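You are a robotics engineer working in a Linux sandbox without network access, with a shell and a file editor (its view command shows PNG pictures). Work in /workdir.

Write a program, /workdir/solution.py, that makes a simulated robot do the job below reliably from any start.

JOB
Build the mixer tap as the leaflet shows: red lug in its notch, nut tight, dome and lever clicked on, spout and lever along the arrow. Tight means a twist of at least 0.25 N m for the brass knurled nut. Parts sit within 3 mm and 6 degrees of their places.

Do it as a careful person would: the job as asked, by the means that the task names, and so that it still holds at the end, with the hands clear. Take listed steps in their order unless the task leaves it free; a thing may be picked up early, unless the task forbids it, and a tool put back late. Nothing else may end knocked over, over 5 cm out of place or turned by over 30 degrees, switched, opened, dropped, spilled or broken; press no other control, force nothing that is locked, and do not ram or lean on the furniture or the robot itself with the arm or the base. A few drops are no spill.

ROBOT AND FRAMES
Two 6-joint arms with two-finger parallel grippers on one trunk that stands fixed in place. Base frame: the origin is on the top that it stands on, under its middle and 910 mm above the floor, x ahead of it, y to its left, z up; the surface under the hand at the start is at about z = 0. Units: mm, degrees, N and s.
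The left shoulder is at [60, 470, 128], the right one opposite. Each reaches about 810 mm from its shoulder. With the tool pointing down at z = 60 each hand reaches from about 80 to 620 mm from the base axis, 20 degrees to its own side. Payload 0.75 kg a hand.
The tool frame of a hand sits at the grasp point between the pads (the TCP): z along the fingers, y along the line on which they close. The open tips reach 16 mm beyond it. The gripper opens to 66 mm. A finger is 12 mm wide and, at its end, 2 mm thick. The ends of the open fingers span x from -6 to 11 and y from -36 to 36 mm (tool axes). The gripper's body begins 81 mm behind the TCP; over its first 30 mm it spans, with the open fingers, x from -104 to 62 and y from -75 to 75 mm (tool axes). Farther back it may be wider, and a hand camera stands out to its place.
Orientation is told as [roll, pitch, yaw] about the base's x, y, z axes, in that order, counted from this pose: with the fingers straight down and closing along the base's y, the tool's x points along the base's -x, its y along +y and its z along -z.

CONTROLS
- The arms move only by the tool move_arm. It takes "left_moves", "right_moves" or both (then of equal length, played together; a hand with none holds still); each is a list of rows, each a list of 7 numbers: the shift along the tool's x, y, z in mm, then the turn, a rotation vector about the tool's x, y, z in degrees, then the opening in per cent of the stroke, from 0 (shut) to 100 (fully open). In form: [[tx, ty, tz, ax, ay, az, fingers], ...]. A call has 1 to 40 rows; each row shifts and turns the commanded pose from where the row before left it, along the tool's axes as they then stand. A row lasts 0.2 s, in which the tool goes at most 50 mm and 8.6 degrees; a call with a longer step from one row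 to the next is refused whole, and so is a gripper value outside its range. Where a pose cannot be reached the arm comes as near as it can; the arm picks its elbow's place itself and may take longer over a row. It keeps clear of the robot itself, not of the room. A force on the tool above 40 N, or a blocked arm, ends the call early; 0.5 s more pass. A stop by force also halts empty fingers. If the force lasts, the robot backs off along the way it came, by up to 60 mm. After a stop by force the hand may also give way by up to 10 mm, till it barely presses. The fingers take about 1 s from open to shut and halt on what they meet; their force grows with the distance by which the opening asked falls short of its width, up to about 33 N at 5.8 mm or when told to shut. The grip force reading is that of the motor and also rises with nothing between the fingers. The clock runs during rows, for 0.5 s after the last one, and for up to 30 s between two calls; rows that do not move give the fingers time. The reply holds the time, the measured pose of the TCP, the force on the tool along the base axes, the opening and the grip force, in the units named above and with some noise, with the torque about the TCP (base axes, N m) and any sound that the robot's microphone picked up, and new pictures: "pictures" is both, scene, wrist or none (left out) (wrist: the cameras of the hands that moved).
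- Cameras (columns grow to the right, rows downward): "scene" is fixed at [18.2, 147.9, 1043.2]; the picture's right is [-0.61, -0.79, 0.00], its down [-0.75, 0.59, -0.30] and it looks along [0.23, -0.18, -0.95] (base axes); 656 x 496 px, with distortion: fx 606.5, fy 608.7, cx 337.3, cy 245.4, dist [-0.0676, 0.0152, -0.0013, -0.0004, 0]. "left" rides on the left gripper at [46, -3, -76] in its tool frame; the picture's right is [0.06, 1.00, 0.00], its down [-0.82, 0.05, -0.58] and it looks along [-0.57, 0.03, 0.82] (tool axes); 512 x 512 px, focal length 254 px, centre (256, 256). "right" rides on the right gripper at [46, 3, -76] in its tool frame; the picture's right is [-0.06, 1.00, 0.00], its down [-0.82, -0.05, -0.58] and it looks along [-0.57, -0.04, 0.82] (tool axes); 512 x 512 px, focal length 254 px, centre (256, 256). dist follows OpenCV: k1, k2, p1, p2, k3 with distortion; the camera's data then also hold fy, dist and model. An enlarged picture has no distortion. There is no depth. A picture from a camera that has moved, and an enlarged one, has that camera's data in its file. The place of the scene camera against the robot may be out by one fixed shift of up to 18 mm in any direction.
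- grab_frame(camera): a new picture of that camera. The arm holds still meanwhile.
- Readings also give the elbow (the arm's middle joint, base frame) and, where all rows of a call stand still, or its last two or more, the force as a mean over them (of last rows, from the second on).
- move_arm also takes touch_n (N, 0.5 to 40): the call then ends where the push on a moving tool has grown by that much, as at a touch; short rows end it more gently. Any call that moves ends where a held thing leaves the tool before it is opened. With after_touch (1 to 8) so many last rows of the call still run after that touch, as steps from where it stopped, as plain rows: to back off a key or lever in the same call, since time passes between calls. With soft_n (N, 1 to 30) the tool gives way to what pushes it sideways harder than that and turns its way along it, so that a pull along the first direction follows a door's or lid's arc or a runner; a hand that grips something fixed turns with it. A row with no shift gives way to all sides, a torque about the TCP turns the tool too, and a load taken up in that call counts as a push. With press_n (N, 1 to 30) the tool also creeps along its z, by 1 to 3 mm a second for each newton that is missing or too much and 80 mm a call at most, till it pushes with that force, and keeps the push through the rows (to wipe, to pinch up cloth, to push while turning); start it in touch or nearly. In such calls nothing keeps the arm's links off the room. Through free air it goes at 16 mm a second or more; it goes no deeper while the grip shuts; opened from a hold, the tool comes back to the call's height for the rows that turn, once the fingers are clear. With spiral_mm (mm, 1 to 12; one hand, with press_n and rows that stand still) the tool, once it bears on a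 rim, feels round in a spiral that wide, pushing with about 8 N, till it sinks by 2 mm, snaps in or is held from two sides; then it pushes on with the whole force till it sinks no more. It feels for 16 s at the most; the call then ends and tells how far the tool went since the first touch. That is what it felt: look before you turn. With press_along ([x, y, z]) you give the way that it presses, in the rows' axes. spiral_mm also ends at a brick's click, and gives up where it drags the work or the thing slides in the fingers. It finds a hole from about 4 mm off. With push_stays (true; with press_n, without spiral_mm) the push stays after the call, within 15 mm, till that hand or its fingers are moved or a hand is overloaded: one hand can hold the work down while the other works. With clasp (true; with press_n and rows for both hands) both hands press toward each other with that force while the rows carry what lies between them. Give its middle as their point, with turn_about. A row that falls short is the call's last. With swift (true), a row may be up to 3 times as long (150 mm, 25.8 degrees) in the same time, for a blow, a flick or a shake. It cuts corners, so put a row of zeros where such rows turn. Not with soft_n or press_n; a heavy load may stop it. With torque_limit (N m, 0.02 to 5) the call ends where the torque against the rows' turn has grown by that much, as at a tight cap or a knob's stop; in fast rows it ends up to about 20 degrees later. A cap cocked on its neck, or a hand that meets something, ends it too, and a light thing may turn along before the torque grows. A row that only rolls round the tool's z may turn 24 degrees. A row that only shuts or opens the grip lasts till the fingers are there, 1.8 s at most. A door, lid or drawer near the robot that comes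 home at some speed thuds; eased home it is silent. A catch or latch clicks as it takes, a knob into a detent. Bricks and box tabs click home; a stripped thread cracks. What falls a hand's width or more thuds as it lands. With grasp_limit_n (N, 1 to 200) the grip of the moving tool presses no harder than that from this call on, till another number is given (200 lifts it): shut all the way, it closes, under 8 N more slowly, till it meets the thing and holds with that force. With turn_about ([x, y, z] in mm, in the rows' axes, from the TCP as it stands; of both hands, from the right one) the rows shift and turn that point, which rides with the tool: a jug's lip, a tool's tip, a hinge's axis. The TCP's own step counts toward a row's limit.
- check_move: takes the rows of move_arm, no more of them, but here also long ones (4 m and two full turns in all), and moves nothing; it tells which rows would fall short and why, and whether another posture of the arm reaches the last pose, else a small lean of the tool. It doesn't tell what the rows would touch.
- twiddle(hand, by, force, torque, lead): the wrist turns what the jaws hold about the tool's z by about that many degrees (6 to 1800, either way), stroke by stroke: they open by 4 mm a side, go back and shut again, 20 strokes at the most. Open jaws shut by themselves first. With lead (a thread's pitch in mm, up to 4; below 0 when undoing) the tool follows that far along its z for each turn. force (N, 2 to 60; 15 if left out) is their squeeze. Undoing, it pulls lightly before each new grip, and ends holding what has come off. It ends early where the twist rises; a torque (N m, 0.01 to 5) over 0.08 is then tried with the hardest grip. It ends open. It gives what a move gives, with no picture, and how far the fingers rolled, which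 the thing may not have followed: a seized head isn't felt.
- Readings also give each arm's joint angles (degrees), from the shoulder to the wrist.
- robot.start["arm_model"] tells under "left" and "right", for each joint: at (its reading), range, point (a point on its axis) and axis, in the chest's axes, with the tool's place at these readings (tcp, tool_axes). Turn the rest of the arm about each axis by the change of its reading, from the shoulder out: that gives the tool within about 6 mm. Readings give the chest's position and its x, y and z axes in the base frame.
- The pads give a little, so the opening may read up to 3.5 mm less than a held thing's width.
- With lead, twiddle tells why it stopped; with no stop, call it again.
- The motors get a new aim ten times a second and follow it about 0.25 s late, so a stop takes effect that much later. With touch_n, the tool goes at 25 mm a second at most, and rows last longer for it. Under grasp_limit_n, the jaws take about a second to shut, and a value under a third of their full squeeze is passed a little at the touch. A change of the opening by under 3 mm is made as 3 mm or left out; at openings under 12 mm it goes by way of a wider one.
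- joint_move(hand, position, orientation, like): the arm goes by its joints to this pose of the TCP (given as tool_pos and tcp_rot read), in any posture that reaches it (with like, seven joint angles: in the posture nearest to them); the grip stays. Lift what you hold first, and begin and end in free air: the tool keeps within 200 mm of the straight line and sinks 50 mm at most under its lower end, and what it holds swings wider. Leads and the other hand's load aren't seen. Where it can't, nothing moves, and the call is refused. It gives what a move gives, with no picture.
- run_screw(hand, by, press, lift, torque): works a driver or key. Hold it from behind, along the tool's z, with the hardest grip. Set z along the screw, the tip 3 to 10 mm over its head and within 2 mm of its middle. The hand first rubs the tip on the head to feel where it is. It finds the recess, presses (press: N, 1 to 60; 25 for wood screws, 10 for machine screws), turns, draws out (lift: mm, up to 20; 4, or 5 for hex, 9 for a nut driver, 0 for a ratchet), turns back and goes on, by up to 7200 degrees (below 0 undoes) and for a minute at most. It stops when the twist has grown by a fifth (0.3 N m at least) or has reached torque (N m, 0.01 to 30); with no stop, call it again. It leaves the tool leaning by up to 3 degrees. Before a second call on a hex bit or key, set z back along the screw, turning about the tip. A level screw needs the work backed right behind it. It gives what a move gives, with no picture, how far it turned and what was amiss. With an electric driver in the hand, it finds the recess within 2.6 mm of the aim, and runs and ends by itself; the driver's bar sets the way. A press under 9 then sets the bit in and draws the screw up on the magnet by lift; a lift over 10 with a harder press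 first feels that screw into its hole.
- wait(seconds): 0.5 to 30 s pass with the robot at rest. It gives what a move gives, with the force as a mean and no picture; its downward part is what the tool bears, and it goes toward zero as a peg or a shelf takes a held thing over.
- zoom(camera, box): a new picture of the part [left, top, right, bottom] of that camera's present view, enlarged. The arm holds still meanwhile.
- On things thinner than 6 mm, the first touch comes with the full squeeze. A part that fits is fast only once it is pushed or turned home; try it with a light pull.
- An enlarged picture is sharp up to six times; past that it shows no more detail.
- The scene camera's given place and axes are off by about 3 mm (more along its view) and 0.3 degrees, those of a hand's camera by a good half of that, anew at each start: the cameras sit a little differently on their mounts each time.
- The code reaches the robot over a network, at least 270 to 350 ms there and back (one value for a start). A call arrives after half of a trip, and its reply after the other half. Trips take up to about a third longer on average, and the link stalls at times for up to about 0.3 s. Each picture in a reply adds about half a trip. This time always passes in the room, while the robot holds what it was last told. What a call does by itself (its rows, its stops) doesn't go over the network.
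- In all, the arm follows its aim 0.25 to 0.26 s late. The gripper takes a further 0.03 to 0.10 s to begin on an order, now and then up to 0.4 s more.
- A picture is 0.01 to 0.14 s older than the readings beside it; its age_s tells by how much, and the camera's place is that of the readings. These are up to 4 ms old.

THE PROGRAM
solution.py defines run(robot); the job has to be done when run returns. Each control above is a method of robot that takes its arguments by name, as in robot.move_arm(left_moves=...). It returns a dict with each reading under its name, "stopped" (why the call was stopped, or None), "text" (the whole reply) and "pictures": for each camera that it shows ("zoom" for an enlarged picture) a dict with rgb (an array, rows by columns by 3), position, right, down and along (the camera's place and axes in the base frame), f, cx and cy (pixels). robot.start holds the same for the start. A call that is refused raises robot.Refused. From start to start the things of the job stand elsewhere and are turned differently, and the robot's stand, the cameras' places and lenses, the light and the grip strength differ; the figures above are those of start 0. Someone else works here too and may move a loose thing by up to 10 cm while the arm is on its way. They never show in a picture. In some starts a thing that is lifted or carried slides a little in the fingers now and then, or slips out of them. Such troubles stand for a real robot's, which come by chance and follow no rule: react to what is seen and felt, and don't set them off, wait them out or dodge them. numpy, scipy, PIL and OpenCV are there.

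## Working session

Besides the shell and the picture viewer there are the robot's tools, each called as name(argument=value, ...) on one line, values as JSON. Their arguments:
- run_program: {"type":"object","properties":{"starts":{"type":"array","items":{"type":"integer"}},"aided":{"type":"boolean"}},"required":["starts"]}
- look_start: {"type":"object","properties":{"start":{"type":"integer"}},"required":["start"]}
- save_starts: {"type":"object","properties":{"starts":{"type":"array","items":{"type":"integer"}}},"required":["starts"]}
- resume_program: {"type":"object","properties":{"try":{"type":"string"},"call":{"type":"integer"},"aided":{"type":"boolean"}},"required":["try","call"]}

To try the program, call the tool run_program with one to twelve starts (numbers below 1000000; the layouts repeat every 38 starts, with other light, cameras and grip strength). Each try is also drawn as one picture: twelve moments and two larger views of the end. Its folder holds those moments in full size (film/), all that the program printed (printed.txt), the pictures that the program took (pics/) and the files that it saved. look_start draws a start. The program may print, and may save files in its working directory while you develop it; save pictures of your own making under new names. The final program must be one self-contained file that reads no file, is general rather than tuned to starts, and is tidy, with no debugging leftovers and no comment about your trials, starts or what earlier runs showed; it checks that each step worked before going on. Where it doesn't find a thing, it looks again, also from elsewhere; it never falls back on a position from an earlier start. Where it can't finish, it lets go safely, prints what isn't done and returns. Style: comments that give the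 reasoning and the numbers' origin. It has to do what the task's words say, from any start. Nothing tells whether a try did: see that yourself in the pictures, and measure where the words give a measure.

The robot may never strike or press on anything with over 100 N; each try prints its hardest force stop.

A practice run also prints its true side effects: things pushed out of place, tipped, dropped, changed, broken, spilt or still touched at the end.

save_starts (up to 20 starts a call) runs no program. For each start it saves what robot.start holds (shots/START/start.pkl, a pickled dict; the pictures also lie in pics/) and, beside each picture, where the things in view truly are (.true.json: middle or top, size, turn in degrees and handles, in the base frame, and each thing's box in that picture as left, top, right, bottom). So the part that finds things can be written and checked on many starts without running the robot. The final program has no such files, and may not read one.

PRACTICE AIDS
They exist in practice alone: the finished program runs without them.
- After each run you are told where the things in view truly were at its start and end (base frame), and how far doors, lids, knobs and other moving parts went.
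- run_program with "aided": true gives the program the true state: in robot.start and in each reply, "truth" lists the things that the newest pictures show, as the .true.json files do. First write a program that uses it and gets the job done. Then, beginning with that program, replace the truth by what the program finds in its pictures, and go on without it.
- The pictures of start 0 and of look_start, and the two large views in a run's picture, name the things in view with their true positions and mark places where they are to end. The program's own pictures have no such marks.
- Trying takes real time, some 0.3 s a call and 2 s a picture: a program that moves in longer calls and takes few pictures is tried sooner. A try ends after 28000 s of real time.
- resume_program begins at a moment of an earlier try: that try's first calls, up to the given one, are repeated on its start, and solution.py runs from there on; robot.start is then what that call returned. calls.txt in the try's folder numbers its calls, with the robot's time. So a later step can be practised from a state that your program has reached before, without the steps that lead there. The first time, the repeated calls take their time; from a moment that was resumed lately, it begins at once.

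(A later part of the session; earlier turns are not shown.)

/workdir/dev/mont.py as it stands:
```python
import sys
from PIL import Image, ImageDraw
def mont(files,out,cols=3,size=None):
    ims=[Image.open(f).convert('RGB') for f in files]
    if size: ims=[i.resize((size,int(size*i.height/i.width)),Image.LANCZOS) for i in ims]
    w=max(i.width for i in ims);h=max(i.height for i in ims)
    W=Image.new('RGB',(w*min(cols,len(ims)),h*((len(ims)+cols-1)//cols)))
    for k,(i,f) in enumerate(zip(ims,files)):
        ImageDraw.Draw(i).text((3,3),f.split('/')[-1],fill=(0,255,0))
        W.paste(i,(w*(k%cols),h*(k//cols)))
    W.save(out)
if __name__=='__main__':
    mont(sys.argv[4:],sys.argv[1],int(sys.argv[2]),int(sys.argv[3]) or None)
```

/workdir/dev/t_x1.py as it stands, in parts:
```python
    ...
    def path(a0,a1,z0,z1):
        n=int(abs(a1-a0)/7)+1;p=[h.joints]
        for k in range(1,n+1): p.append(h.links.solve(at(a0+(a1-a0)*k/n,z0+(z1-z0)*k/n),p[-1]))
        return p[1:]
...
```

View /workdir/runs/091_start1163/film.png

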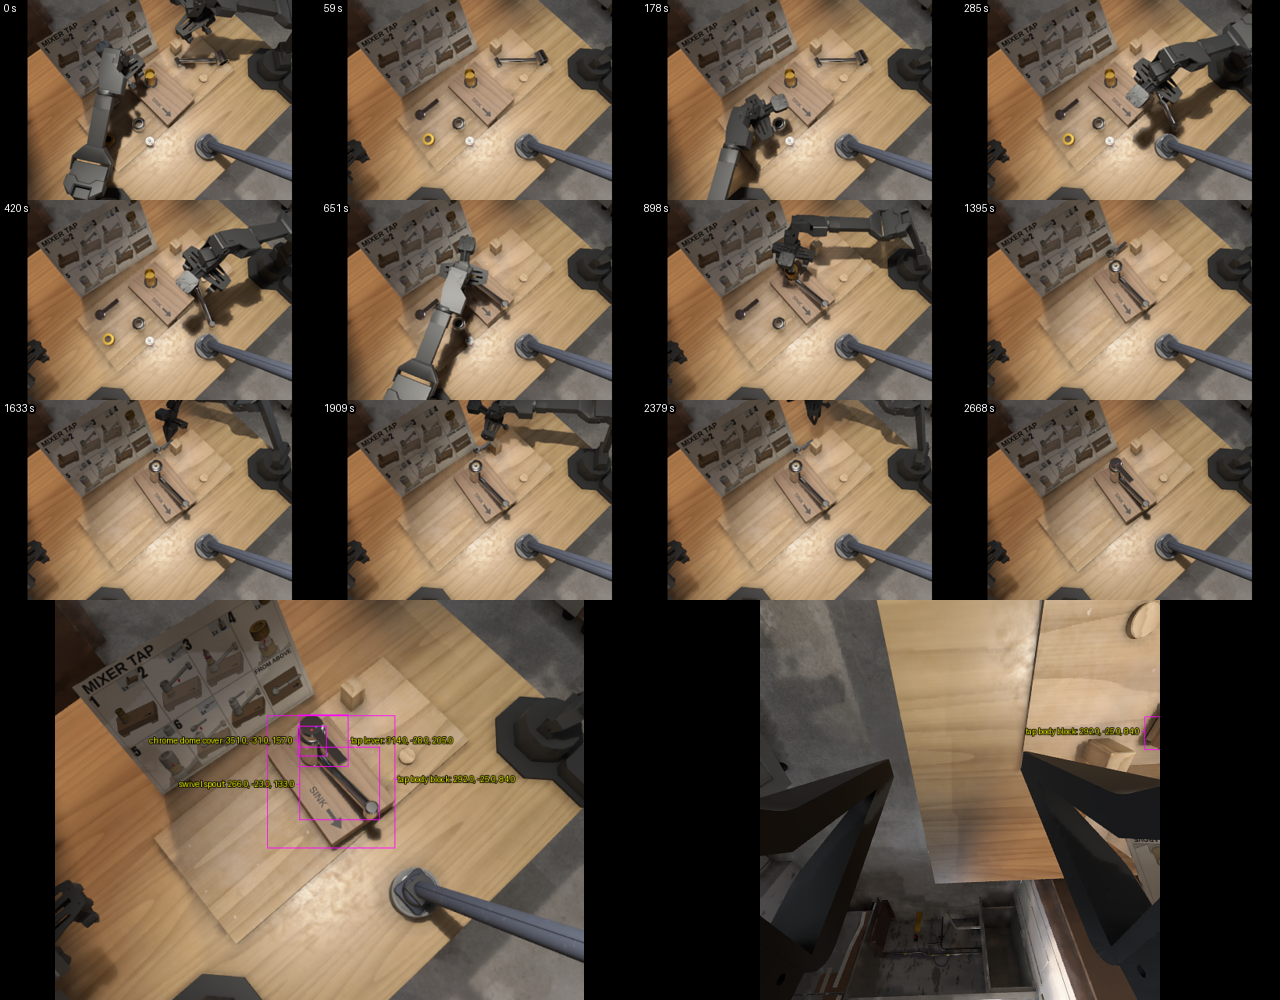

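```bash
cd /workdir && awk '$2>1125 && $2<1400 {printf "%s:%s:%s ", $1,int($2),substr($4,1,1)}' runs/091_start1163/calls.txt; echo; python3 - <<'E'
import glob,sys
sys.path.insert(0,'dev')
from mont import mont
from PIL import Image
d='runs/091_start1163/'
calls=[l.split() for l in open(d+'calls.txt') if l.split()[3] in('zoom','grab_frame')]
pics=sorted((p for p in glob.glob(d+'pics/*.png') if '/000_' not in p),key=lambda p:int(p.split('/')[-1].split('_')[0]))
print(len(calls),len(pics))
pairs=list(zip(calls,pics))
sel=[p for c,p in pairs if int(c[0]) in (63,69,85,87,89,110,112,114,133,137)]
lev=[(c[0],c[1],p) for c,p in pairs if 1135<float(c[1])<1345 and c[3]=='zoom']
print([(a,b,p.split('/')[-1]) for a,b,p in lev])
mont(sel+[p for _,_,p in lev][:15],'v/m2.png',5,280)
E
```

```text
418:1126:m 419:1129:m 420:1131:m 421:1133:m 422:1135:m 423:1138:m 424:1138:z 425:1142:m 426:1142:z 427:1148:m 428:1153:m 429:1153:z 430:1155:m 431:1158:m 432:1159:m 433:1160:m 434:1162:m 435:1164:m 436:1166:m 437:1166:z 438:1171:m 439:1171:z 440:1172:z 441:1174:m 442:1175:z 443:1175:z 444:1177:m 445:1178:m 446:1180:m 447:1181:m 448:1182:m 449:1183:m 450:1184:m 451:1186:m 452:1187:m 453:1188:m 454:1189:m 455:1191:m 456:1192:m 457:1193:m 458:1194:m 459:1196:m 460:1203:m 461:1205:m 462:1207:m 463:1209:m 464:1211:m 465:1217:m 466:1217:z 467:1222:m 468:1222:z 469:1236:m 470:1240:m 471:1240:g 472:1243:m 473:1243:g 474:1245:m 475:1245:g 476:1247:m 477:1247:g 478:1250:m 479:1250:g 480:1259:m 481:1259:z 482:1264:m 483:1264:z 484:1274:m 485:1274:z 486:1279:m 487:1280:z 488:1289:m 489:1289:z 490:1294:m 491:1294:z 492:1305:m 493:1306:z 494:1311:m 495:1311:z 496:1323:m 497:1323:z 498:1328:m 499:1328:z 500:1339:m 501:1339:g 502:1342:m 503:1342:g 504:1345:m 505:1345:g 506:1348:m 507:1348:g 508:1351:m 509:1351:g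 510:1357:m 511:1361:m 512:1361:g 513:1363:m 514:1364:g 515:1367:m 516:1367:g 517:1370:m 518:1370:g 519:1372:m 520:1373:g 521:1395:m 522:1399:m 
239 239
[('424', '1138.4', '468_zoom.png'), ('426', '1142.9', '470_zoom.png'), ('429', '1153.9', '473_zoom.png'), ('437', '1166.3', '481_zoom.png'), ('439', '1171.5', '483_zoom.png'), ('440', '1172.3', '484_zoom.png'), ('442', '1175.1', '487_zoom.png'), ('443', '1175.8', '488_zoom.png'), ('466', '1217.7', '511_zoom.png'), ('468', '1222.4', '513_zoom.png'), ('481', '1259.8', '527_zoom.png'), ('483', '1264.9', '529_zoom.png'), ('485', '1274.9', '531_zoom.png'), ('487', '1280.0', '533_zoom.png'), ('489', '1289.8', '535_zoom.png'), ('491', '1294.9', '537_zoom.png'), ('493', '1306.1', '540_zoom.png'), ('495', '1311.9', '542_zoom.png'), ('497', '1323.9', '544_zoom.png'), ('499', '1328.5', '546_zoom.png')]
```

View /workdir/v/m2.png

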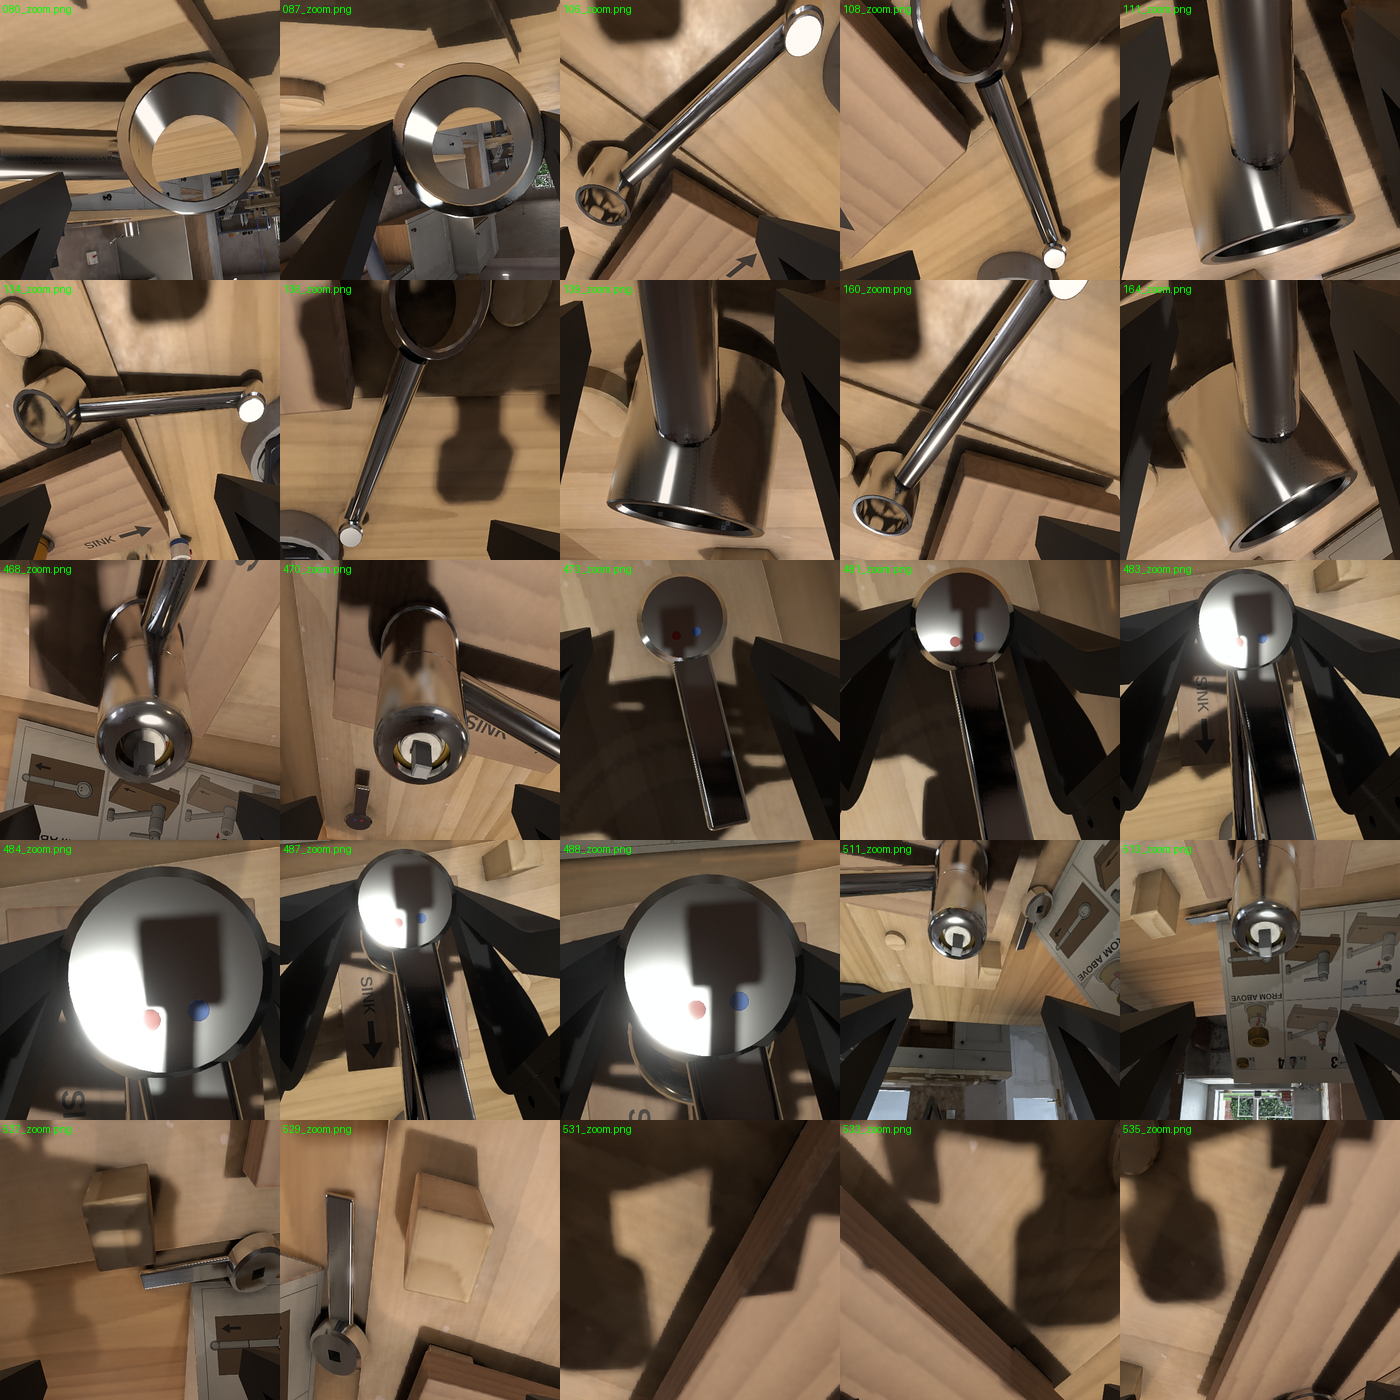

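run_program(starts=[1164,1165,1166,1167,1168,1169])

```text
start 1164: the program ran to its end; ended at 1003 s after 370 calls; force stops 0; side effects: none; picture: runs/092_start1164/film.png
truly, at the start (base frame, mm): tap body block middle [284.0, -35.0, 84.0], turned -81.0 degrees; tap cartridge middle [136.0, 67.0, 33.0], turned -81.0 degrees; swivel spout middle [345.0, -298.0, 29.0], turned 100.0 degrees; brass knurled nut middle [209.0, 280.0, 23.0], turned -94.0 degrees; chrome dome cover middle [230.0, 160.0, 36.0], turned -97.0 degrees; tap lever middle [393.0, 352.0, 19.0], turned -43.0 degrees; tap parts board middle [308.0, -41.0, 40.0], turned -89.0 degrees; tap leaflet middle [601.0, -69.0, 133.0], turned -97.0 degrees
truly, at the end (base frame, mm): tap body block middle [287.0, -36.0, 84.0], turned -82.0 degrees; swivel spout middle [291.0, -62.0, 133.0], turned -82.0 degrees; chrome dome cover middle [279.0, 23.0, 157.0], turned -114.0 degrees; tap lever middle [285.0, -15.0, 205.0], turned -81.0 degrees
Trying again: a pose is out of reach.
Trying again: a pose is out of reach.
The nut is tight at 0.51 N m.
The tap is built.

start 1165: the program ran to its end; ended at 925 s after 327 calls; force stops 0; side effects: none; picture: runs/092_start1165/film.png
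truly, at the start (base frame, mm): tap body block middle [188.0, 14.0, 80.0], turned -174.0 degrees; tap cartridge middle [138.0, 263.0, 42.0], turned 115.0 degrees; swivel spout middle [293.0, -228.0, 67.0], turned 2.0 degrees; brass knurled nut middle [210.0, 328.0, 19.0], turned -11.0 degrees; chrome dome cover middle [250.0, -134.0, 36.0], turned -56.0 degrees; tap lever middle [349.0, 336.0, 15.0], turned 166.0 degrees; tap parts board middle [279.0, -28.0, 40.0], turned -88.0 degrees; tap leaflet middle [577.0, -6.0, 133.0], turned -90.0 degrees
truly, at the end (base frame, mm): tap body block middle [195.0, 16.0, 80.0], turned -174.0 degrees; swivel spout middle [168.0, 13.0, 128.0], turned -174.0 degrees; brass knurled nut middle [251.0, 22.0, 160.0], turned 65.0 degrees; chrome dome cover middle [252.0, 22.0, 156.0], turned -50.0 degrees; tap lever middle [212.0, 16.0, 202.0], turned -172.0 degrees
The nut is tight at 0.52 N m.
The tap is built.

start 1166: the program ran to its end; ended at 1011 s after 358 calls; force stops 0; side effects: none; picture: runs/092_start1166/film.png
truly, at the start (base frame, mm): tap body block middle [252.0, -44.0, 84.0], turned -14.0 degrees; tap cartridge middle [163.0, 171.0, 42.0], turned 17.0 degrees; swivel spout middle [264.0, -287.0, 30.0], turned 19.0 degrees; brass knurled nut middle [306.0, 272.0, 23.0], turned -22.0 degrees; chrome dome cover middle [273.0, 187.0, 36.0], turned -67.0 degrees; tap lever middle [426.0, 208.0, 28.0], turned -82.0 degrees; tap parts board middle [290.0, -13.0, 40.0], turned -91.0 degrees; tap leaflet middle [591.0, 25.0, 133.0], turned -84.0 degrees
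truly, at the end (base frame, mm): tap body block middle [251.0, -41.0, 84.0], turned -15.0 degrees; swivel spout middle [274.0, -52.0, 133.0], turned -18.0 degrees; chrome dome cover middle [193.0, -25.0, 157.0], turned -83.0 degrees; tap lever middle [229.0, -35.0, 205.0], turned -16.0 degrees
The nut is tight at 0.59 N m.
The tap is built.

start 1167: the program ran to its end; ended at 1236 s after 446 calls; force stops 0; side effects: none; picture: runs/092_start1167/film.png
truly, at the start (base frame, mm): tap body block middle [233.0, -72.0, 84.0], turned -177.0 degrees; tap cartridge middle [89.0, 291.0, 18.0], turned 90.0 degrees; swivel spout middle [281.0, -315.0, 25.0], turned 118.0 degrees; brass knurled nut middle [255.0, 333.0, 19.0], turned -143.0 degrees; chrome dome cover middle [181.0, 177.0, 36.0], turned 173.0 degrees; tap lever middle [340.0, 240.0, 28.0], turned 9.0 degrees; tap parts board middle [265.0, -26.0, 40.0], turned -94.0 degrees; tap leaflet middle [599.0, -95.0, 133.0], turned -87.0 degrees
truly, at the end (base frame, mm): tap body block middle [240.0, -68.0, 84.0], turned -177.0 degrees; swivel spout middle [214.0, -71.0, 133.0], turned -176.0 degrees; chrome dome cover middle [299.0, -65.0, 157.0], turned 157.0 degrees; tap lever middle [262.0, -68.0, 205.0], turned -175.0 degrees
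Trying again: the robot keeps its arm from going there.
Trying again: the robot keeps its arm from going there.
Trying again: the robot keeps its arm from going there.
Trying again: the robot keeps its arm from going there.
The nut is tight at 0.53 N m.
The tap is built.

start 1168: the program ran to its end; ended at 1227 s after 448 calls; force stops 0; side effects: none; picture: runs/092_start1168/film.png
truly, at the start (base frame, mm): tap body block middle [284.0, -44.0, 84.0], turned 132.0 degrees; tap cartridge middle [102.0, 210.0, 18.0], turned 81.0 degrees; swivel spout middle [294.0, -244.0, 67.0], turned -2.0 degrees; brass knurled nut middle [274.0, 223.0, 23.0], turned -13.0 degrees; chrome dome cover middle [310.0, 150.0, 36.0], turned -92.0 degrees; tap lever middle [372.0, 316.0, 28.0], turned 78.0 degrees; tap parts board middle [297.0, -44.0, 40.0], turned -92.0 degrees; tap leaflet middle [617.0, -45.0, 133.0], turned -87.0 degrees
truly, at the end (base frame, mm): tap body block middle [290.0, -42.0, 84.0], turned 133.0 degrees; tap cartridge middle [332.0, -84.0, 164.0], turned 134.0 degrees; swivel spout middle [272.0, -24.0, 133.0], turned 134.0 degrees; brass knurled nut middle [331.0, -85.0, 161.0], turned -80.0 degrees; chrome dome cover middle [331.0, -85.0, 157.0], turned -19.0 degrees; tap lever middle [305.0, -58.0, 205.0], turned 134.0 degrees
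Trying again: stopped in row 8 (left hand): the held thing left the tool; the commanded pose is now the measured one.
The cartridge is not in the fingers.
Trying again: the nut is not where it should be.
The nut is tight at 0.54 N m.
The tap is built.

start 1169: the program ran to its end; ended at 1013 s after 351 calls; force stops 0; side effects: none; picture: runs/092_start1169/film.png
truly, at the start (base frame, mm): tap body block middle [295.0, -18.0, 84.0], turned 139.0 degrees; tap cartridge middle [460.0, 385.0, 18.0], turned -8.0 degrees; swivel spout middle [317.0, -294.0, 35.0], turned 161.0 degrees; brass knurled nut middle [219.0, 248.0, 23.0], turned 114.0 degrees; chrome dome cover middle [339.0, 181.0, 36.0], turned -5.0 degrees; tap lever middle [335.0, 293.0, 28.0], turned -79.0 degrees; tap parts board middle [304.0, -17.0, 40.0], turned -91.0 degrees; tap leaflet middle [612.0, -17.0, 133.0], turned -94.0 degrees
truly, at the end (base frame, mm): tap body block middle [298.0, -11.0, 84.0], turned 141.0 degrees; swivel spout middle [278.0, 5.0, 133.0], turned 141.0 degrees; chrome dome cover middle [344.0, -50.0, 157.0], turned 119.0 degrees; tap lever middle [316.0, -25.0, 205.0], turned 139.0 degrees
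The nut is tight at 0.58 N m.
The tap is built.
```

```bash
cd /workdir && md5sum solution.py dev/final_v8.py
```

```text
e432a237b4304f6676bf75d4b9e18c8f  solution.py
e432a237b4304f6676bf75d4b9e18c8f  dev/final_v8.py
```

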